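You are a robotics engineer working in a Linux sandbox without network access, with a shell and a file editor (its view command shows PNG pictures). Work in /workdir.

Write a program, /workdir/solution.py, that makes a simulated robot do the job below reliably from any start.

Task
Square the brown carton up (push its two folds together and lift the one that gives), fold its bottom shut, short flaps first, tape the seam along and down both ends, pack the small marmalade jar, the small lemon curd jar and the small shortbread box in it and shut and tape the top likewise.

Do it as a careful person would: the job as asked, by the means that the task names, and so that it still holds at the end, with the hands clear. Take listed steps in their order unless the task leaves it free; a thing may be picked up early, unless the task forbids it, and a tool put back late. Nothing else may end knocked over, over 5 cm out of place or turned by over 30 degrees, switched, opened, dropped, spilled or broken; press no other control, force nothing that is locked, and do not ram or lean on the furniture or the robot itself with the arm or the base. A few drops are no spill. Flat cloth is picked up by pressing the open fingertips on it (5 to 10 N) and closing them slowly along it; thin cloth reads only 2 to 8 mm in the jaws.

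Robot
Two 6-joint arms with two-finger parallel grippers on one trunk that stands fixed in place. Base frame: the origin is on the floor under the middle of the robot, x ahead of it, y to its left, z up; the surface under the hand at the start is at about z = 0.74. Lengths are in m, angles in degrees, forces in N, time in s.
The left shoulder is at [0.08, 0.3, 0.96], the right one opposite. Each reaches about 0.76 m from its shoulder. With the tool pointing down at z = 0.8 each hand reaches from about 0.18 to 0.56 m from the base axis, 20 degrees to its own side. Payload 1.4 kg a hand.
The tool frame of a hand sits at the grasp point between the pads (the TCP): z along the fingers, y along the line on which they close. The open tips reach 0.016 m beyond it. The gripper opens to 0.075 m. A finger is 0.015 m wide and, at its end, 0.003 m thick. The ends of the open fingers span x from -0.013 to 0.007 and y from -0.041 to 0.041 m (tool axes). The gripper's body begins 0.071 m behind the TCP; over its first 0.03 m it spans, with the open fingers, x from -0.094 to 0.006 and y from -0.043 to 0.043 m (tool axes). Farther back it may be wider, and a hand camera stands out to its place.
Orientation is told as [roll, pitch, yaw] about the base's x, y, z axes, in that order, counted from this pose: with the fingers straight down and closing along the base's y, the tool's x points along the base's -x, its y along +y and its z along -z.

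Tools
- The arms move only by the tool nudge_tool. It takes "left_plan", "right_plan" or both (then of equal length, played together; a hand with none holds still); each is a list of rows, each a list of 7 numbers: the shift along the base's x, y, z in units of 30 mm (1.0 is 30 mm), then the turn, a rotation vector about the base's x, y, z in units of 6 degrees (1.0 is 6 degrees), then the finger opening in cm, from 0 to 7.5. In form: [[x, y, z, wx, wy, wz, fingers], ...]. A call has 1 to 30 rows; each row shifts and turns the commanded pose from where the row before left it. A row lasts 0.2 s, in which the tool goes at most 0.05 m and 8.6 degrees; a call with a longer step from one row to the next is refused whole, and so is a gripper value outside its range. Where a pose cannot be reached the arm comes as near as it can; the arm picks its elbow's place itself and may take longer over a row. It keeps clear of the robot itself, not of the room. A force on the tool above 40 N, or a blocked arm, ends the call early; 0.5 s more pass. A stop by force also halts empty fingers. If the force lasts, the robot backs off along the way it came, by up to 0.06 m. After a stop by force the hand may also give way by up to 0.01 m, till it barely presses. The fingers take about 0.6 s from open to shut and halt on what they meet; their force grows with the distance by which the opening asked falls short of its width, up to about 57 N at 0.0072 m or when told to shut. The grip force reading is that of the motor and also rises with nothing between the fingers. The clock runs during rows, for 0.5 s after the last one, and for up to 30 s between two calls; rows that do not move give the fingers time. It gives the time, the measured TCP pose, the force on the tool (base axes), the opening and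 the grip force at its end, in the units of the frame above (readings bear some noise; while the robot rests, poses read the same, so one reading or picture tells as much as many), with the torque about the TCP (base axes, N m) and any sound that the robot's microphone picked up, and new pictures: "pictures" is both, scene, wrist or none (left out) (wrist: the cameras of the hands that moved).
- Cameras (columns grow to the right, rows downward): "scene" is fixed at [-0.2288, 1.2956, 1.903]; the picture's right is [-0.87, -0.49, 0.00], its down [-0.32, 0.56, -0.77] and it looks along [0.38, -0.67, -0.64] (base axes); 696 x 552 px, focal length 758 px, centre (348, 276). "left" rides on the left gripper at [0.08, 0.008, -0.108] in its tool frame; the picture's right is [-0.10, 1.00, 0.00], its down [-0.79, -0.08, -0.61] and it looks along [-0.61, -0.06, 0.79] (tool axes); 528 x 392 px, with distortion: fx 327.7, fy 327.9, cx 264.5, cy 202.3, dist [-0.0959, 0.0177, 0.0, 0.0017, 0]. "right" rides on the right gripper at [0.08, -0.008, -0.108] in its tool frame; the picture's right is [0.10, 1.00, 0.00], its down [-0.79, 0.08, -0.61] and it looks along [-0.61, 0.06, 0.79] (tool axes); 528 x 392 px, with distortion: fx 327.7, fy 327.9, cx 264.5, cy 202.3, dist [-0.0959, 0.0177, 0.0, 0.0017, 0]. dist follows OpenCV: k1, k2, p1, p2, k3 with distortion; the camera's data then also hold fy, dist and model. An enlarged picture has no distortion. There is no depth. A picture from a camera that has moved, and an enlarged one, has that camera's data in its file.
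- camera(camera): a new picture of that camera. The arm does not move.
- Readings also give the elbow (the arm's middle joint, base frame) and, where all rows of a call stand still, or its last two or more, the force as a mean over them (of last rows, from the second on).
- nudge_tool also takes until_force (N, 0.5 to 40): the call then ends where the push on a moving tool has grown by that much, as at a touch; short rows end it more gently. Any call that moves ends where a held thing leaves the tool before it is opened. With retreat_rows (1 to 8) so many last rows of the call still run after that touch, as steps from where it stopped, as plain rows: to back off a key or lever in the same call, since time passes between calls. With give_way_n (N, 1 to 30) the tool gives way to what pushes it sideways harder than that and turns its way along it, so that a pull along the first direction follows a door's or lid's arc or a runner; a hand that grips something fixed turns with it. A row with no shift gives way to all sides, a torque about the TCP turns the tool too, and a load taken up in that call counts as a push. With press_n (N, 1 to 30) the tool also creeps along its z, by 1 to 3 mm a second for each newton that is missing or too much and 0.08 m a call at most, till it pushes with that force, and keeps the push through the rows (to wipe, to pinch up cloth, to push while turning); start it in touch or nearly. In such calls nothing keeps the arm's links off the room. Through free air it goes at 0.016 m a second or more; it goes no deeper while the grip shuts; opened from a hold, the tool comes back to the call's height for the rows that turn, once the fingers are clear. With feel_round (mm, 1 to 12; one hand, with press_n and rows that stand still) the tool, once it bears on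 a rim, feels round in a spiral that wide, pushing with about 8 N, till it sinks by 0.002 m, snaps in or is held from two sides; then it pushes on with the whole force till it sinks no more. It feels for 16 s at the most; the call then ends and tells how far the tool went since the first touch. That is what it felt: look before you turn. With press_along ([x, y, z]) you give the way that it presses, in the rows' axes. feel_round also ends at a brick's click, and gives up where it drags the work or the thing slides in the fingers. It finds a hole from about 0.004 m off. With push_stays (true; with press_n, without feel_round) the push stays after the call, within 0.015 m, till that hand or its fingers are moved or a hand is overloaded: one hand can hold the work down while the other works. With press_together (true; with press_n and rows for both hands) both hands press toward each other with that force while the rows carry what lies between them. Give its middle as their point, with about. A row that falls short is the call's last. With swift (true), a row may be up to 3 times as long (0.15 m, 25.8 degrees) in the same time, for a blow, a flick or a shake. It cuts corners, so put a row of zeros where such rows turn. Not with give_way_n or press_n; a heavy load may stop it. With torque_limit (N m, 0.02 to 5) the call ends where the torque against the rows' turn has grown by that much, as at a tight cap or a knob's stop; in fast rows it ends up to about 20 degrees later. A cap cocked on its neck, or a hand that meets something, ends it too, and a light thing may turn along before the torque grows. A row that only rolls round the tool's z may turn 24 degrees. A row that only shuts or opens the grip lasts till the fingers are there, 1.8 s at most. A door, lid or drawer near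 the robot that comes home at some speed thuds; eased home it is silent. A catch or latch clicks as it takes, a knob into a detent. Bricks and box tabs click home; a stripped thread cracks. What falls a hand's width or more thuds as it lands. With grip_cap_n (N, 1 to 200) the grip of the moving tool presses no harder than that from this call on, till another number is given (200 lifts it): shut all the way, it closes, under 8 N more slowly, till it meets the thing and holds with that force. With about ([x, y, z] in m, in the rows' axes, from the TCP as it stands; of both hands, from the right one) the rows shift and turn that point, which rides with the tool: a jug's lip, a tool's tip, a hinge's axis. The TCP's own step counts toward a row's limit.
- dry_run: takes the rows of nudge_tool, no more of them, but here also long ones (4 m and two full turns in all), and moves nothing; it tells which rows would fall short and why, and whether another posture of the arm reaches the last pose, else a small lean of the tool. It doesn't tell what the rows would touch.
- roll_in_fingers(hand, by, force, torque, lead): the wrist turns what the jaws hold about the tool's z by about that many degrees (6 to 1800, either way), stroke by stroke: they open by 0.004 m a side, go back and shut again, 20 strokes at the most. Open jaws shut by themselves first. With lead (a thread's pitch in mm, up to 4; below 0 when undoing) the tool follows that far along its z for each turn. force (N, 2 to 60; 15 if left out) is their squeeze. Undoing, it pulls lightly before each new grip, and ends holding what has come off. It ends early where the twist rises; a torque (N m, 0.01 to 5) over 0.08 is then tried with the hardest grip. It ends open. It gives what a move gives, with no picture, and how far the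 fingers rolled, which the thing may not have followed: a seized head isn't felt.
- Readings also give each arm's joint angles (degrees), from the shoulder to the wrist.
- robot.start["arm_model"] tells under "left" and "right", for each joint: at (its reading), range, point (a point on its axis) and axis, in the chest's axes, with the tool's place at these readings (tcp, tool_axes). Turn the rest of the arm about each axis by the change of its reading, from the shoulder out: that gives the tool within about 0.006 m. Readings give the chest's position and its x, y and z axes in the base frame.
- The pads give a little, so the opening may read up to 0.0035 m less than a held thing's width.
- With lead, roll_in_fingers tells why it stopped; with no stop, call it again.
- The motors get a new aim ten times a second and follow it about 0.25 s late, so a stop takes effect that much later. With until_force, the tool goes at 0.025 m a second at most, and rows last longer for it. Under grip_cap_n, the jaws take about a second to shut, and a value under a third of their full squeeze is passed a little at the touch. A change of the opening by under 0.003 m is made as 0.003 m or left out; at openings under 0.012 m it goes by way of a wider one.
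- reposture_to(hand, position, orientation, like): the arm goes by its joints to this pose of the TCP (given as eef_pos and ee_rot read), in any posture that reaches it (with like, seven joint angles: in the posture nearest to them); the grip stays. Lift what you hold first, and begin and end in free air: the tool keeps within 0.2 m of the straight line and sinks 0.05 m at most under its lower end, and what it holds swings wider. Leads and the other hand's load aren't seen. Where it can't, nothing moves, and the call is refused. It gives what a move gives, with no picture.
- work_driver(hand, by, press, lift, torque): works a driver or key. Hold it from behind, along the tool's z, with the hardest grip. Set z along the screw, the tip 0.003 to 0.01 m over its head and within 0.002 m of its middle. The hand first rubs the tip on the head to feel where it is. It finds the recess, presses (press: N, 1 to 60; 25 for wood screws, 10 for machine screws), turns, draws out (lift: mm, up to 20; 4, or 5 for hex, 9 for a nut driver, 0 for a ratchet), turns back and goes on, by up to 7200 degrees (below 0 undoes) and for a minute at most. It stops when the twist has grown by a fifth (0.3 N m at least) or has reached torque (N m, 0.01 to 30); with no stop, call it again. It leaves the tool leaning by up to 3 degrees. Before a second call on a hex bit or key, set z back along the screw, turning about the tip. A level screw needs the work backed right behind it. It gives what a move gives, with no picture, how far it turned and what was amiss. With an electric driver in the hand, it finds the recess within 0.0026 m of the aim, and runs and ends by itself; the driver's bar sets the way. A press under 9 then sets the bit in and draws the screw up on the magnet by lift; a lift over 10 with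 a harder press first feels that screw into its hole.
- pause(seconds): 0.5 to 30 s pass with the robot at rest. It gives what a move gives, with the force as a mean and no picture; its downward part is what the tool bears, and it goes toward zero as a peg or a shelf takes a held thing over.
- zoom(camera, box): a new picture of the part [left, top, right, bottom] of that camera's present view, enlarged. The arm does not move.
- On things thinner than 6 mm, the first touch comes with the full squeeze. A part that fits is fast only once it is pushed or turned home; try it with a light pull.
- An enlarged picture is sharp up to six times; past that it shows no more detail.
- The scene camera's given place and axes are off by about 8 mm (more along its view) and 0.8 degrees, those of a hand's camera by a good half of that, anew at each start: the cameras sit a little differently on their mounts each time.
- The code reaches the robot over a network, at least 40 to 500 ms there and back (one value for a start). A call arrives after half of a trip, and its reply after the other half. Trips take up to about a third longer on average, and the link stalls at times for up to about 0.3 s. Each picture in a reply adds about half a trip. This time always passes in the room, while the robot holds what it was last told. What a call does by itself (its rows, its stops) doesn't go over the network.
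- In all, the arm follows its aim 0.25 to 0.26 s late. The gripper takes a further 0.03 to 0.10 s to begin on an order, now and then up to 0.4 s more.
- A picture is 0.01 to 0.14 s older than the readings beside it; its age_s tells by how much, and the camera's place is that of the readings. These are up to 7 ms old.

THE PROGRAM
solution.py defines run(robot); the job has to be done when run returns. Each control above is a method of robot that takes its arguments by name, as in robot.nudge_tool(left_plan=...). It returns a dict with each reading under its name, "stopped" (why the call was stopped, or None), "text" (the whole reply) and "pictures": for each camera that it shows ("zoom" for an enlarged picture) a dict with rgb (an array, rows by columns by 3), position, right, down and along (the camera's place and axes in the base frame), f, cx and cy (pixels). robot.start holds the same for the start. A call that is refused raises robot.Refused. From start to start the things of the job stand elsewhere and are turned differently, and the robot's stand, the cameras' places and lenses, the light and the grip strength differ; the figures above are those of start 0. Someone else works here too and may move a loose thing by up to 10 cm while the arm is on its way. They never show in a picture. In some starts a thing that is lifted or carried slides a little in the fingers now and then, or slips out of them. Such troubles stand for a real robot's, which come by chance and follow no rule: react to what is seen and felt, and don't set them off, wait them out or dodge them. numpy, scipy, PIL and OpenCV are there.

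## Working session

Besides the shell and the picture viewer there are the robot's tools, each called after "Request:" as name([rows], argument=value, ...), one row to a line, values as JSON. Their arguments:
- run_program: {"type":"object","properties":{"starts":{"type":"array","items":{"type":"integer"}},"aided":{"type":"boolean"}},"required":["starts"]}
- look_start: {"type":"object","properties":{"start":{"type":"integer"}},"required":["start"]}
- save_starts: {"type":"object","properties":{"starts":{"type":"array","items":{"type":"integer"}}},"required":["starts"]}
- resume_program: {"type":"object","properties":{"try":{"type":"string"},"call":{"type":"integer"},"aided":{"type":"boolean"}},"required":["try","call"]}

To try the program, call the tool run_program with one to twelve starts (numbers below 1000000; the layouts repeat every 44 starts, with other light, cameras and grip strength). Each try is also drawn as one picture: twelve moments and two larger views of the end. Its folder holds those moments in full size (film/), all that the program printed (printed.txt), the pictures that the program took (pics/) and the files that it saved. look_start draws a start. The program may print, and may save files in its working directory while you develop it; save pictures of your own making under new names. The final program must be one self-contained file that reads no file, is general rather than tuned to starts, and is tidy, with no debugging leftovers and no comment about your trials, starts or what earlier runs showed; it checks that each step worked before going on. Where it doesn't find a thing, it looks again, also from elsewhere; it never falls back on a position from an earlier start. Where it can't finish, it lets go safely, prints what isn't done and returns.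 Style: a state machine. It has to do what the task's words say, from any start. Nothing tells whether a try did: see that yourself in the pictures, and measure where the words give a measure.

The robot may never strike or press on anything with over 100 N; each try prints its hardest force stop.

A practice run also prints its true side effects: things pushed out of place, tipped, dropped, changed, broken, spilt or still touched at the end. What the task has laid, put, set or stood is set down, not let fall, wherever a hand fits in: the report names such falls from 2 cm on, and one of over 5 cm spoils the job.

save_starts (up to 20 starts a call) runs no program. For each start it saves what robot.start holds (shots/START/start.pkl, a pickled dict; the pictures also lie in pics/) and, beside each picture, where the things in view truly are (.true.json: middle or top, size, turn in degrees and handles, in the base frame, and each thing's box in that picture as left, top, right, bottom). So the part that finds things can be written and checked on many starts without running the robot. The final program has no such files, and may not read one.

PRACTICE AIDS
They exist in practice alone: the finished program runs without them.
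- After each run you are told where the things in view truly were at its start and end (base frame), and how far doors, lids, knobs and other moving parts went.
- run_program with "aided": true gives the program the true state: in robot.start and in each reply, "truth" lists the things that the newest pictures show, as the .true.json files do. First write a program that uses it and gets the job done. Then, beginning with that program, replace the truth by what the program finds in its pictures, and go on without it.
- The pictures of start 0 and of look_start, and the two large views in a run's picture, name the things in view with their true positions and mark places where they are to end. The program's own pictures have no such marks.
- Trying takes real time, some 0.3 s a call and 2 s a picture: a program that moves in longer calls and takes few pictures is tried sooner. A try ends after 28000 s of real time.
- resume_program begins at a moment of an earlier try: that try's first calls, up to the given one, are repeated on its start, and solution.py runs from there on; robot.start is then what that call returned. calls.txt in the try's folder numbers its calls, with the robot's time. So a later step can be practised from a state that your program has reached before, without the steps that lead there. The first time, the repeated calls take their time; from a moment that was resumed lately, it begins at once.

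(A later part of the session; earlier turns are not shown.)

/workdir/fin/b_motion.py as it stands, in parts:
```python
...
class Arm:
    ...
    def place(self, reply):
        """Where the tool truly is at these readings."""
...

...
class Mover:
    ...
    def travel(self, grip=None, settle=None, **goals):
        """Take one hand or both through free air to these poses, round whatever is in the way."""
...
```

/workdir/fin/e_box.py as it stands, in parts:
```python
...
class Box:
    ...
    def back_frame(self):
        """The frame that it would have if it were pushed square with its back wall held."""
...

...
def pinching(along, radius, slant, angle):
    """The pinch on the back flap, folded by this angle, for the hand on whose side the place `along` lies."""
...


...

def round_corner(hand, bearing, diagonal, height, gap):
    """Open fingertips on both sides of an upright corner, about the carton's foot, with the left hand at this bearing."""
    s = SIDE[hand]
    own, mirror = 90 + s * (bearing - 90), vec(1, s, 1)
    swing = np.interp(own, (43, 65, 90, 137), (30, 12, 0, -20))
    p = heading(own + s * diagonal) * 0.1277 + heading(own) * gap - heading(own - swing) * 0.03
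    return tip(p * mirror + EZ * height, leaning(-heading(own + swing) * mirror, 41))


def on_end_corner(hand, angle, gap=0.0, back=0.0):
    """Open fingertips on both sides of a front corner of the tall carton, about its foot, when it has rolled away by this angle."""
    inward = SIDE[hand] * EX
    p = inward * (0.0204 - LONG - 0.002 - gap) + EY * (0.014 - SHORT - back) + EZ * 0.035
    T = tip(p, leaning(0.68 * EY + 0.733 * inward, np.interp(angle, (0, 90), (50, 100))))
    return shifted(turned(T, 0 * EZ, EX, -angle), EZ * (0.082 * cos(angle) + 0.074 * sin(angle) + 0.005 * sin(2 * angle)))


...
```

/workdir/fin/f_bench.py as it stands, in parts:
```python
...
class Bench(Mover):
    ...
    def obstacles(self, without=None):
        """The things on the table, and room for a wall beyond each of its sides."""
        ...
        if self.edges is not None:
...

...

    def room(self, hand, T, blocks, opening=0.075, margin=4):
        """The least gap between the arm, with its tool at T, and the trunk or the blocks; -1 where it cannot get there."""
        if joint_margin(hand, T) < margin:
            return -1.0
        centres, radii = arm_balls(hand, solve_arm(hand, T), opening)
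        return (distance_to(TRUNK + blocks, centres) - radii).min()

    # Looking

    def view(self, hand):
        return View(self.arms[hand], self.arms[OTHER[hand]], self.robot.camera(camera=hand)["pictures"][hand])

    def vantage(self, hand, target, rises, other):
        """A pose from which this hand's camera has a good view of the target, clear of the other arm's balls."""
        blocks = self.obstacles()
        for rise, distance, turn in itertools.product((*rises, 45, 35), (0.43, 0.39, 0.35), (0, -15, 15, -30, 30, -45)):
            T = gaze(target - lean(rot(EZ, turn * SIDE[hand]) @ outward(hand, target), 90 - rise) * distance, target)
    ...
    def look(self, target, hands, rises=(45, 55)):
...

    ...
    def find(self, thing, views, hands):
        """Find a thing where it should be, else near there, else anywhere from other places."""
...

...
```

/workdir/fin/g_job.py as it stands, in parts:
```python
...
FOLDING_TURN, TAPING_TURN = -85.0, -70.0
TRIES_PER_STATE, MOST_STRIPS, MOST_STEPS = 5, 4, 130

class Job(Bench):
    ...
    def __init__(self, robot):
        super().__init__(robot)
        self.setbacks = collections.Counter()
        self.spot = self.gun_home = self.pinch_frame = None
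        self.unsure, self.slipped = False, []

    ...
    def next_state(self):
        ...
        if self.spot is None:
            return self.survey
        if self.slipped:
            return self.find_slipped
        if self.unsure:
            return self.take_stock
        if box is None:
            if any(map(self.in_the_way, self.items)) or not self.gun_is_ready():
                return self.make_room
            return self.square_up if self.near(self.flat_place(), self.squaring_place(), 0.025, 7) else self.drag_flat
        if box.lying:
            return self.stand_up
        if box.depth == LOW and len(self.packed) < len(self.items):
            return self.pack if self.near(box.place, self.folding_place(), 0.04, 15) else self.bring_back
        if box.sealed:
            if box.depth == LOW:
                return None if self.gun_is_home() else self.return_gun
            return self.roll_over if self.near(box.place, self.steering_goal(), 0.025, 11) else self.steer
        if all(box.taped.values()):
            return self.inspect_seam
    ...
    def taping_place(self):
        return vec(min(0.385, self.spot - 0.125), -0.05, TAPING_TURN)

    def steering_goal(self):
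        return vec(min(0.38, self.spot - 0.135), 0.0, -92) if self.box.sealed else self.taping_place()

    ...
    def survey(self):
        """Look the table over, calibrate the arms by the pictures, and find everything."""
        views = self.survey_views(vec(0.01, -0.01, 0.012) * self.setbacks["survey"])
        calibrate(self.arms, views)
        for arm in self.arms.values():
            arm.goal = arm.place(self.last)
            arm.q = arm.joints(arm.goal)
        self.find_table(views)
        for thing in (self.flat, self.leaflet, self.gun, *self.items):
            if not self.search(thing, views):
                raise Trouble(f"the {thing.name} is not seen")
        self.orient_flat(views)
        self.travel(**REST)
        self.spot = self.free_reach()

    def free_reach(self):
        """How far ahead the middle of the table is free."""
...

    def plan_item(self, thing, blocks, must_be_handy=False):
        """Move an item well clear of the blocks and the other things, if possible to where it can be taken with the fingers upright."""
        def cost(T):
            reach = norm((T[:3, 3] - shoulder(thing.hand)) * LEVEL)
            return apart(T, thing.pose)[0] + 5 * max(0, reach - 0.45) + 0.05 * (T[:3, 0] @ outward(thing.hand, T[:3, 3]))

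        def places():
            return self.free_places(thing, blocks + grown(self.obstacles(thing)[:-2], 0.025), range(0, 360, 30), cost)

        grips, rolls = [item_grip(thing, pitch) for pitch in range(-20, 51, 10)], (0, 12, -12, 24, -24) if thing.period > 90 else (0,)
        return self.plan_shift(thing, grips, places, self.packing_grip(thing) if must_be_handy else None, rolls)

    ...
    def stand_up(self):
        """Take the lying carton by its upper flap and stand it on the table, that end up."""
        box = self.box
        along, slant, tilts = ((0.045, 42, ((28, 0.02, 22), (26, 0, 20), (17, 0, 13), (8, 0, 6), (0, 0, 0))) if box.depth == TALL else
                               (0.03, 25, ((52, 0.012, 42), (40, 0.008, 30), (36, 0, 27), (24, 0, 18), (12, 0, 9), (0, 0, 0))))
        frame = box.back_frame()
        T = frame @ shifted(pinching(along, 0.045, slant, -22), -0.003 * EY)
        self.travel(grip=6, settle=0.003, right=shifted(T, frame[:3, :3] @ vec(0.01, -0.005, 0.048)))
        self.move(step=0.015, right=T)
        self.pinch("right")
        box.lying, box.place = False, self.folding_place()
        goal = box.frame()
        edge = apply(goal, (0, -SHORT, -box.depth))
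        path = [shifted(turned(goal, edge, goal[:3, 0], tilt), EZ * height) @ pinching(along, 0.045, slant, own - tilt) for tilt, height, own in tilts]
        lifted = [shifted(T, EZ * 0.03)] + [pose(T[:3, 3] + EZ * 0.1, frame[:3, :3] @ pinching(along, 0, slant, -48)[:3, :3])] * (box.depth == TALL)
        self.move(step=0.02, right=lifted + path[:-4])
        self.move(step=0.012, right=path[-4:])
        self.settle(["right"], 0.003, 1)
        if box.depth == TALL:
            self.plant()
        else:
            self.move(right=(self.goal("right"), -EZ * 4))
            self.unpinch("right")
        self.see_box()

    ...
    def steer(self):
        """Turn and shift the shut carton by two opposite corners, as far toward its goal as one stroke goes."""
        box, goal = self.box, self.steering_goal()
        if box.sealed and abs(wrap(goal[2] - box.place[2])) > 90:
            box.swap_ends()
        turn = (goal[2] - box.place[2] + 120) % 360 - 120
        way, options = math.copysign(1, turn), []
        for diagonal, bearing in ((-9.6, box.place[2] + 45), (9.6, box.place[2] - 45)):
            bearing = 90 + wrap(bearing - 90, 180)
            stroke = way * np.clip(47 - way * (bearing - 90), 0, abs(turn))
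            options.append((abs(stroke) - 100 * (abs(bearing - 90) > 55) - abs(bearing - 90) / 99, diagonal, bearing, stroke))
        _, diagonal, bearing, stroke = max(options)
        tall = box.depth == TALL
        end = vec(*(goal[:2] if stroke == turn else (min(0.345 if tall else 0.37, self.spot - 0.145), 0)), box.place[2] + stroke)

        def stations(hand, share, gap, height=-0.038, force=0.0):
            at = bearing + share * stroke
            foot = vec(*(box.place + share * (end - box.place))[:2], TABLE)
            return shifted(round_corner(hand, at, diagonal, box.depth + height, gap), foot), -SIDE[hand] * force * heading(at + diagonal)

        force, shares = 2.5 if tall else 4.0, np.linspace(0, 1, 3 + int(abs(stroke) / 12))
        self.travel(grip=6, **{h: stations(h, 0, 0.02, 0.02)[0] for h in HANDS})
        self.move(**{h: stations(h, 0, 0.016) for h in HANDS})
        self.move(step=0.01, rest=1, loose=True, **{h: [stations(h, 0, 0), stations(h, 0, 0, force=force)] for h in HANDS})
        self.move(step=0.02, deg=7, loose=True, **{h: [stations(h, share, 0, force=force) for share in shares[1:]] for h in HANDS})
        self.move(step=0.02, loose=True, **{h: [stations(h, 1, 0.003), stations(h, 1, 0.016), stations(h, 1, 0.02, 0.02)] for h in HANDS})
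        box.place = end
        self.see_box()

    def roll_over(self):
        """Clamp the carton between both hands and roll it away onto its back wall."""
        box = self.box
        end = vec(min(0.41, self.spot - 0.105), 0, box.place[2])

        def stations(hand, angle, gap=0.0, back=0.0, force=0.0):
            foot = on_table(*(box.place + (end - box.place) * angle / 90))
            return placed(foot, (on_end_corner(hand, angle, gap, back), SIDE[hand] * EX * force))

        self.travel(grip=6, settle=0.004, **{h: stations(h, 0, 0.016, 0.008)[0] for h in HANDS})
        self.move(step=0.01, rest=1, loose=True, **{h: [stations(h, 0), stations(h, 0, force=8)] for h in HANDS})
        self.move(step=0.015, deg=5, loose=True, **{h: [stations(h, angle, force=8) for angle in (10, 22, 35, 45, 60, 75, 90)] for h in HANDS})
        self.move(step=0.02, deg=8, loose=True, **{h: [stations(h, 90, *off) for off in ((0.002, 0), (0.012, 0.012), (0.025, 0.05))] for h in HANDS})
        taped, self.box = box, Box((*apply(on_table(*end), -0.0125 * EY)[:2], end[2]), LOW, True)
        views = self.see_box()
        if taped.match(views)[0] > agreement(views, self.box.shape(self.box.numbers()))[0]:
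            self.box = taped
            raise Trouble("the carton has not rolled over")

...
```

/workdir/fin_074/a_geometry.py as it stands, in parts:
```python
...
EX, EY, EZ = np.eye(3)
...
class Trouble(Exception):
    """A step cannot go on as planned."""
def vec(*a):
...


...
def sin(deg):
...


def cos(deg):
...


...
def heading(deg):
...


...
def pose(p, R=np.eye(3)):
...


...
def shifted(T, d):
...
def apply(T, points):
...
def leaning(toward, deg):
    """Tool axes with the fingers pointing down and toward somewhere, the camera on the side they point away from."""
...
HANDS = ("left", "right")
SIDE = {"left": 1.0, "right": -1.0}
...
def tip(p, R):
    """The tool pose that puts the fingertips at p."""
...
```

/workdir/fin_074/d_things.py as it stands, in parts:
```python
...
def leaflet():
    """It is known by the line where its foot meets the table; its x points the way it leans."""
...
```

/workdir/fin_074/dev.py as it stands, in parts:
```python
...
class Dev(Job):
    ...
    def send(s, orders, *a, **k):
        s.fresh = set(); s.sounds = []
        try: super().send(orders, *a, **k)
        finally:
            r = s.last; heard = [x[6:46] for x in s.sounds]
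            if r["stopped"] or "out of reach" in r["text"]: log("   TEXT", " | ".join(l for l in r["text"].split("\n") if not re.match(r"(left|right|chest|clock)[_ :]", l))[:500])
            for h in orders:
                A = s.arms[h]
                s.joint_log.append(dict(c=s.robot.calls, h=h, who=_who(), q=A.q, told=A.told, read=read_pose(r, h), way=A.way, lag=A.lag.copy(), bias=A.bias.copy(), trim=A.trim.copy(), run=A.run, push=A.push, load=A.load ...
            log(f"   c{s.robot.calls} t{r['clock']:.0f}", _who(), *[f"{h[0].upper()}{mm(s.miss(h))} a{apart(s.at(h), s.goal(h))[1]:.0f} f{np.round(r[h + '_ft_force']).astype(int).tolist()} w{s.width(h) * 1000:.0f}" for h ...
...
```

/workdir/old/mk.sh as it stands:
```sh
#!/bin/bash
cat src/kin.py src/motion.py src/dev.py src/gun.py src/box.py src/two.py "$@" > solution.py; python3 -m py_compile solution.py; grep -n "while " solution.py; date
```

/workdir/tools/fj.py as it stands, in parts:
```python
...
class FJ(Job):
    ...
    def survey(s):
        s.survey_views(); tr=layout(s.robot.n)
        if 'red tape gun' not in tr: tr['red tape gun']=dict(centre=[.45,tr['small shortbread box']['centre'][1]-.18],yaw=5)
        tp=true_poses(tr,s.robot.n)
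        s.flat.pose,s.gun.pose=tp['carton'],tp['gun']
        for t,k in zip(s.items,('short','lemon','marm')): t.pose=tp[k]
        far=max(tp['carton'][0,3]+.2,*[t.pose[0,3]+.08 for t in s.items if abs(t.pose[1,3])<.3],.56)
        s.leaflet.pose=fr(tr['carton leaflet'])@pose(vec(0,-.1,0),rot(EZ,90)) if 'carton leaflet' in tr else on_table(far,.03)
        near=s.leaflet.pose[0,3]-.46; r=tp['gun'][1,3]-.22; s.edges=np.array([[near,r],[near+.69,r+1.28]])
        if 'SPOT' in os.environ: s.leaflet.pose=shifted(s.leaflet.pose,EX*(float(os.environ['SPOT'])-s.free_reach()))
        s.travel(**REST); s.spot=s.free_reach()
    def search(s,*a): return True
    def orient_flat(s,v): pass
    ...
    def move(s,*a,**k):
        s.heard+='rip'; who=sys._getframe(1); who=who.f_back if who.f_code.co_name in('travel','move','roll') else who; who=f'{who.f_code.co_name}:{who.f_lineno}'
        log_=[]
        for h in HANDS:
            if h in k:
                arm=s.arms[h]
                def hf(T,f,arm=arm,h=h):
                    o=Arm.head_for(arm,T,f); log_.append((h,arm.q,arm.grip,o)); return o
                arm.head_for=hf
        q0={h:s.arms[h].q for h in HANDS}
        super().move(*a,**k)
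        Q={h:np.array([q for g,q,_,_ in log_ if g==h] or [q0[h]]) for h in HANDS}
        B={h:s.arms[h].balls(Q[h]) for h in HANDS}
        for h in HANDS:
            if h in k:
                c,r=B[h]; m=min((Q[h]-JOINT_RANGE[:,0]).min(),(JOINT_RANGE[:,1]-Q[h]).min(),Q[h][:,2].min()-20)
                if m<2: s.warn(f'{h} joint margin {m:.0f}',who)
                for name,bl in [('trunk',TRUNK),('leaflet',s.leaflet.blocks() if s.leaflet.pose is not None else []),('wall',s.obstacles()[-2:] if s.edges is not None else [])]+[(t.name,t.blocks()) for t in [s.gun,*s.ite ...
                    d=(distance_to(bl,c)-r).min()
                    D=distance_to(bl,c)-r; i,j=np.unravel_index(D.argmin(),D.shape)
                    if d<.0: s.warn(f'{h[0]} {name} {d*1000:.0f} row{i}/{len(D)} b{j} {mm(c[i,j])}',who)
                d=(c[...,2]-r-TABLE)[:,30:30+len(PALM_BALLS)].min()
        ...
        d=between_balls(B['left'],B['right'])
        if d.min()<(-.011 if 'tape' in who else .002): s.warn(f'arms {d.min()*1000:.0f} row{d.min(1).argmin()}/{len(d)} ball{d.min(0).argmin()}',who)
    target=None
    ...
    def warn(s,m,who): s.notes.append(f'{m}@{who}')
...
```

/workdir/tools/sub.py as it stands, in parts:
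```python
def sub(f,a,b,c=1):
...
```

```bash
cd /workdir; cat > /tmp/e2.py <<'E'
exec(open('/workdir/tools/sub.py').read())
sub('e','''def round_corner(hand, bearing, diagonal, height, gap):''','''def round_corner(hand, bearing, diagonal, height, gap, cramp):''')
sub('e','''(30, 12, 0, -20))''','''(30, 12, 0, -20 - 8 * cramp))''')
sub('e','''leaning(-heading(own + swing) * mirror, 41))''','''leaning(-heading(own + swing) * mirror, np.interp(own, (90, 137), (41, 41 - 5 * cramp))))''')
sub('e','''def on_end_corner(hand, angle, gap=0.0, back=0.0):''','''def on_end_corner(hand, angle, gap, back, cramp):''')
sub('e','''    T = tip(p, leaning(0.68 * EY + 0.733 * inward, np.interp(angle, (0, 90), (50, 100))))''','''    bearing = np.interp(angle, (0, 45), (43 - 6 * cramp, 43))
    T = tip(p, leaning(sin(bearing) * EY + cos(bearing) * inward, np.interp(angle, (0, 90), (50 - 4 * cramp, 100))))''')
sub('f','''    # Looking
''','''    def cramp(self, poses):
        """The least amount by which the wrists have to be drawn in for poses(amount) to stay off the trunk."""
        return next((amount for amount in (0, 0.5, 1, 1.5) if all(self.room(h, T, [], 0.06, 0) > -0.002 for h, T in poses(amount))), 2)

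    # Looking
''')
sub('g','''        frame = box.back_frame()
        T = frame @ shifted(pinching(along, 0.045, slant, -22), -0.003 * EY)
        self.travel(grip=6, settle=0.003, right=shifted(T, frame[:3, :3] @ vec(0.01, -0.005, 0.048)))
''','''        frame = box.back_frame()

        def reaching(cramp, off=vec(0.01, -0.005, 0.048)):
            return frame @ shifted(pinching(along, 0.045, slant, -22 - 8 * cramp), off - EY * (0.003 + 0.004 * cramp))

        cramp = self.cramp(lambda amount: [("right", reaching(amount))])
        T = reaching(cramp, 0 * EZ)
        self.travel(grip=6, settle=0.003, right=reaching(cramp))
''')
sub('g','''        def stations(hand, share, gap, height=-0.038, force=0.0):''','''        def stations(hand, share, gap, cramp, height=-0.038, force=0.0):''')
sub('g','''box.depth + height, gap), foot)''','''box.depth + height, gap, cramp), foot)''')
sub('g','''        self.travel(grip=6, **{h: stations(h, 0, 0.02, 0.02)[0] for h in HANDS})
        self.move(**{h: stations(h, 0, 0.016) for h in HANDS})
        self.move(step=0.01, rest=1, loose=True, **{h: [stations(h, 0, 0), stations(h, 0, 0, force=force)] for h in HANDS})
        self.move(step=0.02, deg=7, loose=True, **{h: [stations(h, share, 0, force=force) for share in shares[1:]] for h in HANDS})
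        self.move(step=0.02, loose=True, **{h: [stations(h, 1, 0.003), stations(h, 1, 0.016), stations(h, 1, 0.02, 0.02)] for h in HANDS})
''','''        cramp = self.cramp(lambda amount: [(h, stations(h, share, 0.018, amount)[0]) for h in HANDS for share in (0, 1)])
        self.travel(grip=6, **{h: stations(h, 0, 0.02, cramp, 0.02)[0] for h in HANDS})
        self.move(**{h: stations(h, 0, 0.016, cramp) for h in HANDS})
        self.move(step=0.01, rest=1, loose=True, **{h: [stations(h, 0, 0, cramp, force=push) for push in (0, force)] for h in HANDS})
        self.move(step=0.02, deg=7, loose=True, **{h: [stations(h, share, 0, cramp, force=force) for share in shares[1:]] for h in HANDS})
        self.move(step=0.02, loose=True, **{h: [stations(h, 1, 0.003, cramp), stations(h, 1, 0.016, cramp), stations(h, 1, 0.02, cramp, 0.02)] for h in HANDS})
''')
sub('g','''        def stations(hand, angle, gap=0.0, back=0.0, force=0.0):''','''        def stations(hand, angle, cramp, gap=0.0, back=0.0, force=0.0):''')
sub('g','''on_end_corner(hand, angle, gap, back), SIDE''','''on_end_corner(hand, angle, gap, back, cramp), SIDE''')
sub('g','''        self.travel(grip=6, settle=0.004, **{h: stations(h, 0, 0.016, 0.008)[0] for h in HANDS})
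        self.move(step=0.01, rest=1, loose=True, **{h: [stations(h, 0), stations(h, 0, force=8)] for h in HANDS})
        self.move(step=0.015, deg=5, loose=True, **{h: [stations(h, angle, force=8) for''','''        cramp = self.cramp(lambda amount: [(h, stations(h, 0, amount, 0.016, 0.008)[0]) for h in HANDS])
        self.travel(grip=6, settle=0.004, **{h: stations(h, 0, cramp, 0.016, 0.008)[0] for h in HANDS})
        self.move(step=0.01, rest=1, loose=True, **{h: [stations(h, 0, cramp, force=push) for push in (0, 8)] for h in HANDS})
        self.move(step=0.015, deg=5, loose=True, **{h: [stations(h, angle, cramp, force=8) for''')
sub('g','''[stations(h, 90, *off) for''','''[stations(h, 90, cramp, *off) for''')
sub('g','''vec(min(0.38, self.spot - 0.135), 0.0, -92)''','''vec(min(0.38, self.spot - 0.11), 0.0, -92)''')
sub('g','''vec(min(0.385, self.spot - 0.125), -0.05''','''vec(min(0.385, self.spot - 0.118), -0.05''')
sub('g','''                return self.make_room
            return self.square_up''','''                return self.make_room
            if self.spot < LEAST_ROOM and self.leaflet_shift() < MOST_LEAFLET_SHIFT - 0.009:
                return self.push_leaflet
            return self.square_up''')
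sub('g','''TRIES_PER_STATE,''','''LEAST_ROOM, MOST_LEAFLET_SHIFT = 0.505, 0.037
TRIES_PER_STATE,''')
sub('g','''self.spot = self.gun_home = self.pinch_frame = None''','''self.spot = self.gun_home = self.leaflet_home = self.pinch_frame = None''')
sub('g','''        self.spot = self.free_reach()

''','''        self.spot, self.leaflet_home = self.free_reach(), self.leaflet.pose

''')
sub('g','''    def plan_item(''','''    def leaflet_shift(self):
        return apply(inv(self.leaflet_home), self.leaflet.pose[:3, 3])[0]

    def push_leaflet(self):
        """Slide the leaflet back by its foot, not so far as to put it out of its place."""
        frame, blocks = self.leaflet.pose, self.obstacles(self.leaflet)
        way = min(MOST_LEAFLET_SHIFT - self.leaflet_shift(), LEAST_ROOM + 0.02 - self.spot)

        def finger(hand, side, ahead, height=0.024):
            return frame @ tip(vec(ahead + 0.008, side * SIDE[hand], height), leaning(heading(-20 * SIDE[hand]), 30))

        sides = {h: max((0.12, 0.15, 0.09, 0.18), key=lambda side: min(0.02, self.room(h, finger(h, side, -0.015), blocks, 0))) for h in HANDS}
        self.travel(grip=0, settle=0.003, **{h: finger(h, sides[h], -0.015) for h in HANDS})
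        self.move(step=0.006, **{h: finger(h, sides[h], way) for h in HANDS})
        self.move(**{h: finger(h, sides[h], way - 0.03, 0.05) for h in HANDS})
        self.leaflet.pose = shifted(frame, frame[:3, 0] * way)
        self.spot = self.free_reach()
        self.find(self.leaflet, self.look(self.leaflet.pose[:3, 3], HANDS), HANDS)
        self.spot = self.free_reach()
        if apply(inv(frame), self.leaflet.pose[:3, 3])[0] < way / 3:
            raise Trouble("the leaflet does not slide")

    def plan_item(''')
sub('/workdir/tools/fj.py','''s.spot=s.free_reach()
    def search''','''s.spot=s.free_reach(); s.leaflet_home=s.leaflet.pose
    def search''')
sub('/workdir/tools/fj.py','''if d<.0: s.warn(f'{h[0]}''','''if d<-.003: s.warn(f'{h[0]}''')
sub('/workdir/tools/fj.py','''(-.011 if 'tape' in who''','''(-.018 if 'tape' in who''')
sub('/workdir/fin/dev.py','''if r["stopped"] or "out of reach" in r["text"]:''','''if r["stopped"] or "reach" in r["text"] or "short" in r["text"] or "body" in r["text"]:''')
E
python3 /tmp/e2.py; sed -n '/def search/,/def see_box/p' fin/f_bench.py; (timeout 500 python3 tools/fj.py 14 28 34 > /tmp/o1 2>&1 &  timeout 500 python3 tools/fj.py 36 22 0 > /tmp/o2 2>&1; wait); cut -c1-330 /tmp/o1 /tmp/o2
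```

```text
    def search(self, thing, views, within=9.0):
        """Look for a thing in these pictures, on the table and away from the others. Tells whether it is there."""
        allowed = self.on_top(GRID, 0.1 if thing is self.leaflet else 0.04) & (distance_to(self.obstacles(thing), GRID + EZ * (TABLE + 0.005)) > 0.012)
        if thing.pose is not None:
            allowed &= norm(GRID - thing.pose[:3, 3] * LEVEL, axis=-1) < within
        T, share = thing.search(views, allowed, 42 if thing is self.leaflet else thing.period // 2)
        if share < thing.least_share or not self.on_top(T[:3, 3], 0.015):
            return False
        alike = [T @ pose(0 * EZ, rot(EZ, turn)) for turn in range(0, 360, thing.period)]
        thing.pose = T if thing.pose is None else min(alike, key=lambda U: apart(U, thing.pose)[1])
        return True

    def find(self, thing, views, hands):
        """Find a thing where it should be, else near there, else anywhere from other places."""
        T, share = thing.refine(views, thing.pose)
        if share > thing.least_share + 0.1 and apart(T, thing.pose)[0] < 0.025:
            thing.pose = T
        elif not (self.search(thing, self.look(thing.pose[:3, 3], hands, (65, 55)), 0.2) or self.search(thing, self.survey_views())):
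            raise Trouble(f"the {thing.name} is not seen")

    def orient_flat(self, views):
        """Tell the flat carton's ends apart by the dark slits between the flaps of its upper layer."""
        def darkness(T):
            patch = apply(T, [[(x, y, 0.011) for x in np.arange(-0.045, -0.014, 0.001)] for y in np.r_[-0.11:-0.05:0.004, 0.054:0.114:0.004]])
            lines = np.vstack([v.sample(v.rgb[..., 0], patch)[v.sample(v.free, patch).min(1) > 0] for v in views] + [np.ones((1, 31))])
            return (1 - lines.min(1) / np.median(lines, 1)).mean()

        self.flat.pose = max((self.flat.pose @ pose(0 * EZ, rot(EZ, turn)) for turn in (0, 180)), key=darkness)

    def see_flat(self):
        self.find(self.flat, self.look(self.flat.pose[:3, 3], HANDS, (50,)), HANDS)

    def see_box(self):
== start 14
   push_leaflet 11s None l leaflet -24 row8/9 b36 [630 203 881]@push_leaflet:1409 r leaflet -24 row8/9 b34 [549 -64 881]@push_leaflet:1409 l leaflet -17 row0/2 b0 [577 202 782]@push_leaflet:1410 r leaflet -17 row0/2 b14 [505 -33 782]@push_leaflet:1410
   stand_up 16s [  0.37   0.   -85.  ] r trunk -6 row12/13 b10 [164 -42 890]@stand_up:1544
Done.
14 spot 0.49 t 873 calls 362 pics 96 cpu 18 
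== start 28
   push_leaflet 9s None l leaflet -22 row5/8 b2 [546 108 786]@push_leaflet:1409 r leaflet -22 row7/8 b2 [ 538 -100  786]@push_leaflet:1409 l leaflet -13 row0/2 b0 [538 110 782]@push_leaflet:1410 r leaflet -13 row0/2 b14 [ 519 -105  782]@push_leaflet:1410
Done.
28 spot 0.53 t 866 calls 361 pics 96 cpu 17 
== start 34
Done.
34 spot 0.52 t 858 calls 349 pics 93 cpu 17 
== start 36
   push_leaflet 10s None l leaflet -24 row8/9 b36 [577 144 881]@push_leaflet:1409 r leaflet -24 row8/9 b34 [ 509 -127  881]@push_leaflet:1409 l leaflet -17 row0/2 b0 [524 140 782]@push_leaflet:1410 r leaflet -17 row0/2 b14 [464 -99 782]@push_leaflet:1410
   stand_up 16s [  0.36   0.   -85.  ] r trunk -13 row12/13 b6 [157 -32 883]@stand_up:1544 r trunk -6 row0/4 b10 [155 -40 892]@stand_up:1545
Done.
36 spot 0.47 t 865 calls 363 pics 96 cpu 19 
== start 22
   push_leaflet 10s None l leaflet -24 row8/9 b36 [562 131 881]@push_leaflet:1409 r leaflet -24 row8/9 b34 [ 537 -147  881]@push_leaflet:1409 l leaflet -17 row0/2 b0 [510 119 782]@push_leaflet:1410 r leaflet -17 row0/2 b14 [ 488 -126  782]@push_leaflet:1410
Done.
22 spot 0.5 t 863 calls 363 pics 97 cpu 17 
== start 0
Done.
0 spot 0.63 t 840 calls 340 pics 92 cpu 17 
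```

```bash
cd /workdir && wc -l fin/*.py && cat mk.sh && sed -n '/def push_leaflet/,/def drag_flat/p' fin/g_job.py
```

```text
   265 fin/a_geometry.py
   300 fin/b_motion.py
   158 fin/c_views.py
   136 fin/d_things.py
    99 fin/dev.py
   170 fin/e_box.py
   228 fin/f_bench.py
   660 fin/g_job.py
  2016 total
#!/bin/bash
# mk.sh ['python lines appended']
cat fin/[a-g]_*.py fin/dev.py > solution.py; printf "%s\n" "$1" >> solution.py; python3 -m py_compile solution.py; grep -n "while " solution.py; date
    def push_leaflet(self):
        """Slide the leaflet back by its foot, not so far as to put it out of its place."""
        frame, blocks = self.leaflet.pose, self.obstacles(self.leaflet)
        way = min(MOST_LEAFLET_SHIFT - self.leaflet_shift(), LEAST_ROOM + 0.02 - self.spot)

        def finger(hand, side, ahead, height=0.024):
            return frame @ tip(vec(ahead + 0.008, side * SIDE[hand], height), leaning(heading(-20 * SIDE[hand]), 30))

        sides = {h: max((0.12, 0.15, 0.09, 0.18), key=lambda side: min(0.02, self.room(h, finger(h, side, -0.015), blocks, 0))) for h in HANDS}
        self.travel(grip=0, settle=0.003, **{h: finger(h, sides[h], -0.015) for h in HANDS})
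        self.move(step=0.006, **{h: finger(h, sides[h], way) for h in HANDS})
        self.move(**{h: finger(h, sides[h], way - 0.03, 0.05) for h in HANDS})
        self.leaflet.pose = shifted(frame, frame[:3, 0] * way)
        self.spot = self.free_reach()
        self.find(self.leaflet, self.look(self.leaflet.pose[:3, 3], HANDS), HANDS)
        self.spot = self.free_reach()
        if apply(inv(frame), self.leaflet.pose[:3, 3])[0] < way / 3:
            raise Trouble("the leaflet does not slide")

    def plan_item(self, thing, blocks, must_be_handy=False):
        """Move an item well clear of the blocks and the other things, if possible to where it can be taken with the fingers upright."""
        def cost(T):
            reach = norm((T[:3, 3] - shoulder(thing.hand)) * LEVEL)
            return apart(T, thing.pose)[0] + 5 * max(0, reach - 0.45) + 0.05 * (T[:3, 0] @ outward(thing.hand, T[:3, 3]))

        def places():
            return self.free_places(thing, blocks + grown(self.obstacles(thing)[:-2], 0.025), range(0, 360, 30), cost)

        grips, rolls = [item_grip(thing, pitch) for pitch in range(-20, 51, 10)], (0, 12, -12, 24, -24) if thing.period > 90 else (0,)
        return self.plan_shift(thing, grips, places, self.packing_grip(thing) if must_be_handy else None, rolls)

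    def plan_gun(self, grips, next_grip, blocks):
        """Move the gun clear of the blocks to where it can be taken with the next grip, and as near as can be to the hand's own side."""
        def cost(T):
            return apart(T, on_table(0.36, -0.42))[0] + abs(T[1, 0]) / 20 + (0.1 * abs(T[:3, 0] @ outward("right", T[:3, 3])) if regrip else 0)

        def places():
            return self.free_places(self.gun, blocks + grown(self.obstacles(self.gun)[:-2], 0.015), range(0, 360, 10), cost)

        regrip = next_grip is not grips[0]
        return self.plan_shift(self.gun, grips, places, next_grip)

    def gun_is_ready(self):
        return self.gun_home is not None and not self.in_the_way(self.gun) and self.takes(self.gun, [TAPING_GRIP])

    def make_room(self):
        """Move one thing out of the work's way. The gun changes its grip as it goes: for that it has to lie sideways to the arm."""
        def plans():
            if not self.gun_is_ready():
                yield self.plan_gun([TAPING_GRIP], TAPING_GRIP, zone)
                yield self.plan_gun(CARRYING_GRIPS, TAPING_GRIP, zone)
                yield not self.takes(self.gun, [TAPING_GRIP]) and self.plan_gun(CARRYING_GRIPS, TAPING_GRIP, [])
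            for thing in sorted(filter(self.in_the_way, self.items), key=lambda t: t.pose[0, 3]):
                yield self.plan_item(thing, zone)
            for blocks in (zone, []):
                yield self.plan_item(self.items[0], blocks + grown(self.items[0].blocks() + self.gun.blocks(), 0.04))

        zone = self.work_zone()
        self.shift(plans())

    def lift(self, thing, *way):
        super().lift(thing, *way)
        if thing is self.gun and self.gun_home is None:
            self.gun_home = thing.pose

    def drag_flat(self):
```

```bash
cd /workdir && cat fin/b_motion.py
```

```text
# ---------------------------------------------------------------- moving the arms

JOINT_LAG = vec(0.4, 1.1, 1.0, 1.2, 1.4, 1.0)
JOINT_STIFFNESS = vec(80, 80, 80, 10, 10, 10)
JOINT_FLEX = vec(0, 0.035, 0.02, 0.3, 0, 0)
JOINT_PLAY = vec(0.2, 0.03, 0.02, 0.07, 0.22, 0.09)
WRIST_CREEP = vec(0, 0, 0, 0.1, 0.2, 0.28)
CLEARANCE = 0.022


def read_pose(reply, hand):
    R = Rotation.from_euler("xyz", reply[hand + "_ee_rot"], degrees=True).as_matrix() @ DOWN
    return pose(reply[hand + "_eef_pos"], R)


def camera_pose(shot):
    return pose(shot["position"], Rotation.from_matrix(np.column_stack([shot["right"], shot["down"], shot["along"]])).as_matrix())


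class Arm:
    """One arm: where it is wanted, what it was told, and how far each joint must be led against its friction and give."""

    def __init__(self, hand, start):
        self.hand = hand
        self.grip = min(7.5, round(start[hand + "_gripper_width"] * 100, 1))
        self.bias, self.lag, self.way = np.zeros(6), JOINT_LAG.copy(), np.zeros(6)
        self.offset, self.mount_error, self.tint = np.zeros(6), np.eye(4), vec(-0.03, -0.1)
        self.mount = inv(read_pose(start, hand)) @ camera_pose(start["pictures"][hand])
        self.carry()
        self.forget(start)

    def carry(self, balls=(), weight=0.0, centre=0 * EZ, working_point=TIP * EZ):
        """Note what the hand holds, in the tool frame; with nothing given, it is empty."""
        self.held, self.load, self.load_point, self.push_point = balls, weight, centre, working_point

    def forget(self, reply):
        """Start afresh from where the arm stands."""
        self.told, self.goal = read_pose(reply, self.hand), self.place(reply)
        self.q = self.joints(self.goal)
        self.way, self.trim, self.run, self.push = np.zeros((4, 6))

    def joints(self, T):
        q = solve_arm(self.hand, T)
        if q is None:
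            raise Trouble(f"the {self.hand} hand cannot reach {np.round(T[:3, 3], 3)}")
        return q

    def slack(self, q):
        """How far weight and play put the links from what the motors read."""
        return JOINT_FLEX * weight_torque(self.hand, q) - JOINT_PLAY * self.way

    def place(self, reply):
        """Where the tool truly is at these readings."""
        q = self.joints(read_pose(reply, self.hand))
        return tool_pose(self.hand, q + self.offset + self.slack(q))

    def balls(self, q=None):
        return arm_balls(self.hand, self.q if q is None else q, self.grip / 100, self.held)

    def order(self):
        R, weight = self.goal[:3, :3], self.load * EZ
        wrench = self.push + np.r_[weight, np.cross(R @ self.push_point, self.push[:3]) + np.cross(R @ self.load_point, weight)]
        give = np.degrees(jacobian(self.hand, self.q).T @ wrench / JOINT_STIFFNESS)
        q = self.q - self.offset - self.slack(self.q) + self.bias + self.way * self.lag + self.trim + give
        return tool_pose(self.hand, np.clip(q, JOINT_RANGE[:, 0] + 0.5, JOINT_RANGE[:, 1] - 0.5))

    def head_for(self, T, push):
        """The order that brings the arm one step on, to T, pushing there with the given force."""
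        q = self.joints(T)
        step = q - self.q
        self.run = np.where(self.run * step >= 0, self.run + step, step)
        flips = (np.abs(self.run) > 0.15) & (np.sign(self.run) != self.way)
        self.way = np.where(flips, np.sign(self.run), self.way)
        self.trim[flips] = 0
        self.q, self.goal, self.push = q, T, push
        return self.order()

    def learn(self, T):
        """Take in how a move through free air ended."""
        short = np.clip(self.q - self.joints(T), -2, 2)
        went = np.abs(self.run) > 2.0
        self.bias += np.where(went, 0.35 * short, 0)
        self.lag = np.clip(self.lag + np.where(went, 0.25 * short * self.way, 0), 0.5 * JOINT_LAG, 1.8 * JOINT_LAG)

    def correct(self, T):
        """The order that takes up what is left between T and the goal."""
        short = np.clip(self.q - self.joints(T), -4, 4)
        off = np.abs(short) > 0.12
        back = off & (np.sign(short) != self.way)
        self.way = np.where(back, np.sign(short), self.way)
        afresh = back | (WRIST_CREEP > 0) & (self.trim == 0)
        self.trim = np.where(afresh, -WRIST_CREEP * self.way * self.lag, self.trim + 0.8 * off * short)
        self.run = np.where(back, 0, self.run)
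        return self.order()


def between_balls(a, b):
    """For each of the balls a, its gap to the nearest of the balls b."""
    return (norm(a[0][..., None, :] - b[0][..., None, :, :], axis=-1) - b[1]).min(-1) - a[1]


def room_around(balls, blocks, other=None):
    """For each ball, its gap to the table, the trunk, the blocks and the other arm's balls."""
    centres, radii = balls
    gaps = np.minimum(distance_to(TRUNK + blocks, centres), centres[..., 2] - TABLE) - radii
    return gaps if other is None else np.minimum(gaps, between_balls(balls, other) - 0.012)


def rows_between(hand, a, b):
    """Joint angles on the straight way from a to b, a row's travel apart."""
    T = tool_pose(hand, np.linspace(a, b, 7))
    n = max(1, math.ceil(6 * max(max(d / 0.04, turn / 7.6) for d, turn in map(apart, T, T[1:]))))
    return np.linspace(a, b, n + 1)[1:]


def route(arm, end, blocks, other):
    """Joint angles, row by row, that take the arm to `end` clear of the blocks and the other arm."""
    hand, ends = arm.hand, np.array([arm.q, end])
    at_ends = arm.balls(ends)
    room_at_ends = room_around(at_ends, blocks, other)
    nodes = list(ends)
    for T in tool_pose(hand, ends):
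        back, aside = -T[:3, 2], EY * SIDE[hand]
        for shift in (EZ * 0.04, EZ * 0.09, EZ * 0.16, back * 0.05, back * 0.08 + EZ * 0.06, aside * 0.06, aside * 0.1 + EZ * 0.06):
            U = eased(hand, shifted(T, shift))
            nodes += [solve_arm(hand, U)] if joint_margin(hand, U) > 2 else []
    dice = np.random.default_rng(0)
    spread = ends[0] + dice.random((40, 1)) * (end - ends[0]) + dice.normal(vec(-5, -8, -8, 0, 0, 0), vec(15, 12, 15, 20, 15, 25), (40, 6))
    nodes = np.vstack([nodes, np.clip(spread, JOINT_RANGE[:, 0] + vec(9, 9, 28, 6, 25, 6), JOINT_RANGE[:, 1] - vec(9, 9, 9, 6, 25, 6))])

    def clear(q, margin):
        balls = arm.balls(q)
        moved = norm(balls[0][:, None] - at_ends[0], axis=-1)
        needed = np.minimum(margin, (room_at_ends + moved * margin * 8 - 0.003).min(1))
        return (room_around(balls, blocks, other) >= needed).all(1)

    for margin in (CLEARANCE, CLEARANCE / 3):
        usable = clear(nodes, margin)
        cost = (norm((nodes[:, None] - nodes) * vec(1.5, 1.5, 1.3, 1, 1, 0.8), axis=-1) + 8) * np.outer(usable, usable)
        checked = set()
        for _ in range(150):
            before, path = dijkstra(cost, indices=1, return_predecessors=True)[1], [0]
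            if before[0] < 0:
                break
            for _ in nodes:
                path += [before[path[-1]]] if path[-1] != 1 else []
            for a, b in set(zip(path, path[1:])) - checked:
                checked.add((a, b))
                if not clear(np.linspace(nodes[a], nodes[b], 3 + int(cost[a, b] / 3.5)), margin).all():
                    cost[a, b] = cost[b, a] = 0
                    break
            else:
                return np.vstack([rows_between(hand, nodes[a], nodes[b]) for a, b in zip(path, path[1:])])
    raise Trouble(f"the {hand} hand finds no free way")


def placed(frame, path):
    """A station or a list of stations, given in a frame, in the base frame."""
    if isinstance(path, list):
        return [placed(frame, station) for station in path]
    if isinstance(path, tuple):
        return frame @ path[0], (np.reshape(path[1], (-1, 3)) @ frame[:3, :3].T).ravel(), *path[2:]
    return frame @ path


class Mover:
    """Both arms, moved along paths of tool poses in the base frame."""

    def __init__(self, robot):
        self.robot = robot
        self.last = robot.start
        self.heard = ""
        self.arms = {h: Arm(h, robot.start) for h in HANDS}

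    def obstacles(self):
        return []

    def take(self, reply):
        self.last = reply
        self.heard += " ".join(re.findall(r"heard:.*", reply["text"]))
        return reply

    def at(self, hand):
        return self.arms[hand].place(self.last)

    def goal(self, hand):
        return self.arms[hand].goal

    def width(self, hand):
        return self.last[hand + "_gripper_width"]

    def miss(self, hand):
        """How far the fingertips are from where they were sent."""
        return tip_of(self.at(hand)) - tip_of(self.goal(hand))

    def send(self, orders, loose=False, **options):
        """Play a list of orders (a pose and an opening each) for each hand. With `loose`, things may part from the fingers."""
        hands = list(orders)
        told, grips = {h: [self.arms[h].told] for h in hands}, {h: [None] for h in hands}
        for ends in zip(*orders.values()):
            starts = [told[h][-1] for h in hands]
            gaps = np.array([apart(A, B) for A, (B, _) in zip(starts, ends)])
            n = max(1, math.ceil((gaps / (0.048, 8.4)).max()))
            for h, A, (B, grip) in zip(hands, starts, ends):
                told[h] += [blend(A, B, (i + 1) / n) for i in range(n)]
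                grips[h] += [grip] * n
        total = len(told[hands[0]]) - 1
        size = math.ceil(total / math.ceil(total / 30))

        def row(h, i):
            A, B = told[h][i], told[h][i + 1]
            return [float(x) for x in (*((B[:3, 3] - A[:3, 3]) / 0.03), *(rotvec(B[:3, :3] @ A[:3, :3].T) / 6), grips[h][i + 1])]

        for a in range(0, total, size):
            b = min(total, a + size)
            reply = self.take(self.robot.nudge_tool(**{h + "_plan": [row(h, i) for i in range(a, b)] for h in hands}, **options))
            stop = reply["stopped"] or ("a row fell short" if "out of reach" in reply["text"] and not options else "")
            if not stop:
                for h in hands:
                    self.arms[h].told = told[h][b]
                continue
            # A stop makes the measured pose the commanded one, for the hand that stood still too.
            idle = {h: [(arm.told, arm.grip)] for h, arm in self.arms.items() if h not in hands}
            for h in HANDS if reply["stopped"] else hands:
                self.arms[h].told = read_pose(reply, h)
            parted = "left the tool" in stop
            if parted and idle:
                self.send(idle, True)
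            if parted and loose and not any(self.arms[h].held and self.width(h) < 0.01 for h in hands):
                stopped_in = re.search(r"row (\d+)", stop)
                at = min(total, a + int(stopped_in[1]) + 1) if stopped_in else b
                return self.send({h: list(zip(told[h][at:], grips[h][at:])) for h in hands}, at < total, **options)
            for h in hands:
                self.arms[h].forget(reply)
            raise Trouble(stop.split(";")[0])

    def move(self, step=0.03, deg=5.5, grip=None, rest=0, loose=False, **paths):
        """Move hands in step through their lists of stations: a pose, or a pose with a force to push with and an opening."""
        paths = {h: p if isinstance(p, list) else [p] for h, p in paths.items()}
        steps = {h: [(self.goal(h), self.arms[h].push, self.arms[h].grip if grip is None else grip)] for h in paths}
        for i in range(max(map(len, paths.values()))):
            legs = {}
            for h, p in paths.items():
                end = p[min(i, len(p) - 1)]
                end = end if isinstance(end, tuple) else (end,)
                T, push, opening = *end, *(None, 0 * EZ, steps[h][-1][2])[len(end):]
                legs[h] = (*steps[h][-1], T, np.r_[push, 0, 0, 0][:6], opening)
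            sizes = np.array([(*apart(A, B), norm(g - f)) for A, f, _, B, g, _ in legs.values()])
            n = max(1, math.ceil((sizes / (step, deg, 3.0)).max() - 1e-6))
            for h, (A, f, a, B, g, b) in legs.items():
                steps[h] += [(blend(A, B, t), f + t * (g - f), round(a + t * (b - a), 2)) for t in np.arange(1, n + 1) / n]
        for h in paths:
            for T, _, _ in steps[h]:
                self.arms[h].joints(T)
        for h in paths:
            self.arms[h].grip = steps[h][-1][2]
        self.send({h: [(self.arms[h].head_for(T, f), g) for T, f, g in p[1:] + p[-1:] * rest] for h, p in steps.items()}, loose)

    def travel(self, grip=None, settle=None, **goals):
        """Take one hand or both through free air to these poses, round whatever is in the way."""
        blocks, ends = self.obstacles(), {h: self.arms[h].joints(T) for h, T in goals.items()}
        wanted = {h: self.arms[h].grip if grip is None else grip for h in goals}
        for h in goals:
            self.arms[h].grip = max(self.arms[h].grip, wanted[h])
        for order in itertools.permutations(goals):
            stands, ways = {h: self.arms[h].q for h in HANDS}, {}
            try:
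                for h in order:
                    ways[h] = route(self.arms[h], ends[h], blocks, self.arms[OTHER[h]].balls(stands[OTHER[h]]))
                    stands[h] = ends[h]
                break
            except Trouble:
                continue
        else:
            raise Trouble(f"the {' or '.join(goals)} hand finds no free way")
        turns = [[h] for h in order]
        if len(order) == 2:
            rows = np.arange(max(map(len, ways.values())))
            if between_balls(*(self.arms[h].balls(ways[h][np.minimum(rows, len(ways[h]) - 1)]) for h in HANDS)).min() > 0.035:
                turns = [order]
        for hands in turns:
            self.move(step=0.06, deg=11, **{h: [(T, 0 * EZ, wanted[h]) for T in tool_pose(h, ways[h])] for h in hands})
            for h in hands:
                self.arms[h].learn(self.at(h))
        if settle:
            self.settle(goals, settle)

    def settle(self, hands, within=0.003, tries=2):
        """Take up the last millimetres of a move in free air."""
        for _ in range(tries):
            off = [h for h in hands if norm(self.miss(h)) > within or apart(self.at(h), self.goal(h))[1] > 1.5]
            if off:
                self.send({h: [(self.arms[h].correct(self.at(h)), self.arms[h].grip)] for h in off})

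    def fingers(self, hand, opening, force=200):
        self.arms[hand].grip = opening
        self.send({hand: [(self.arms[hand].told, opening)] * 3}, True, grip_cap_n=force)
        return self.width(hand)
```

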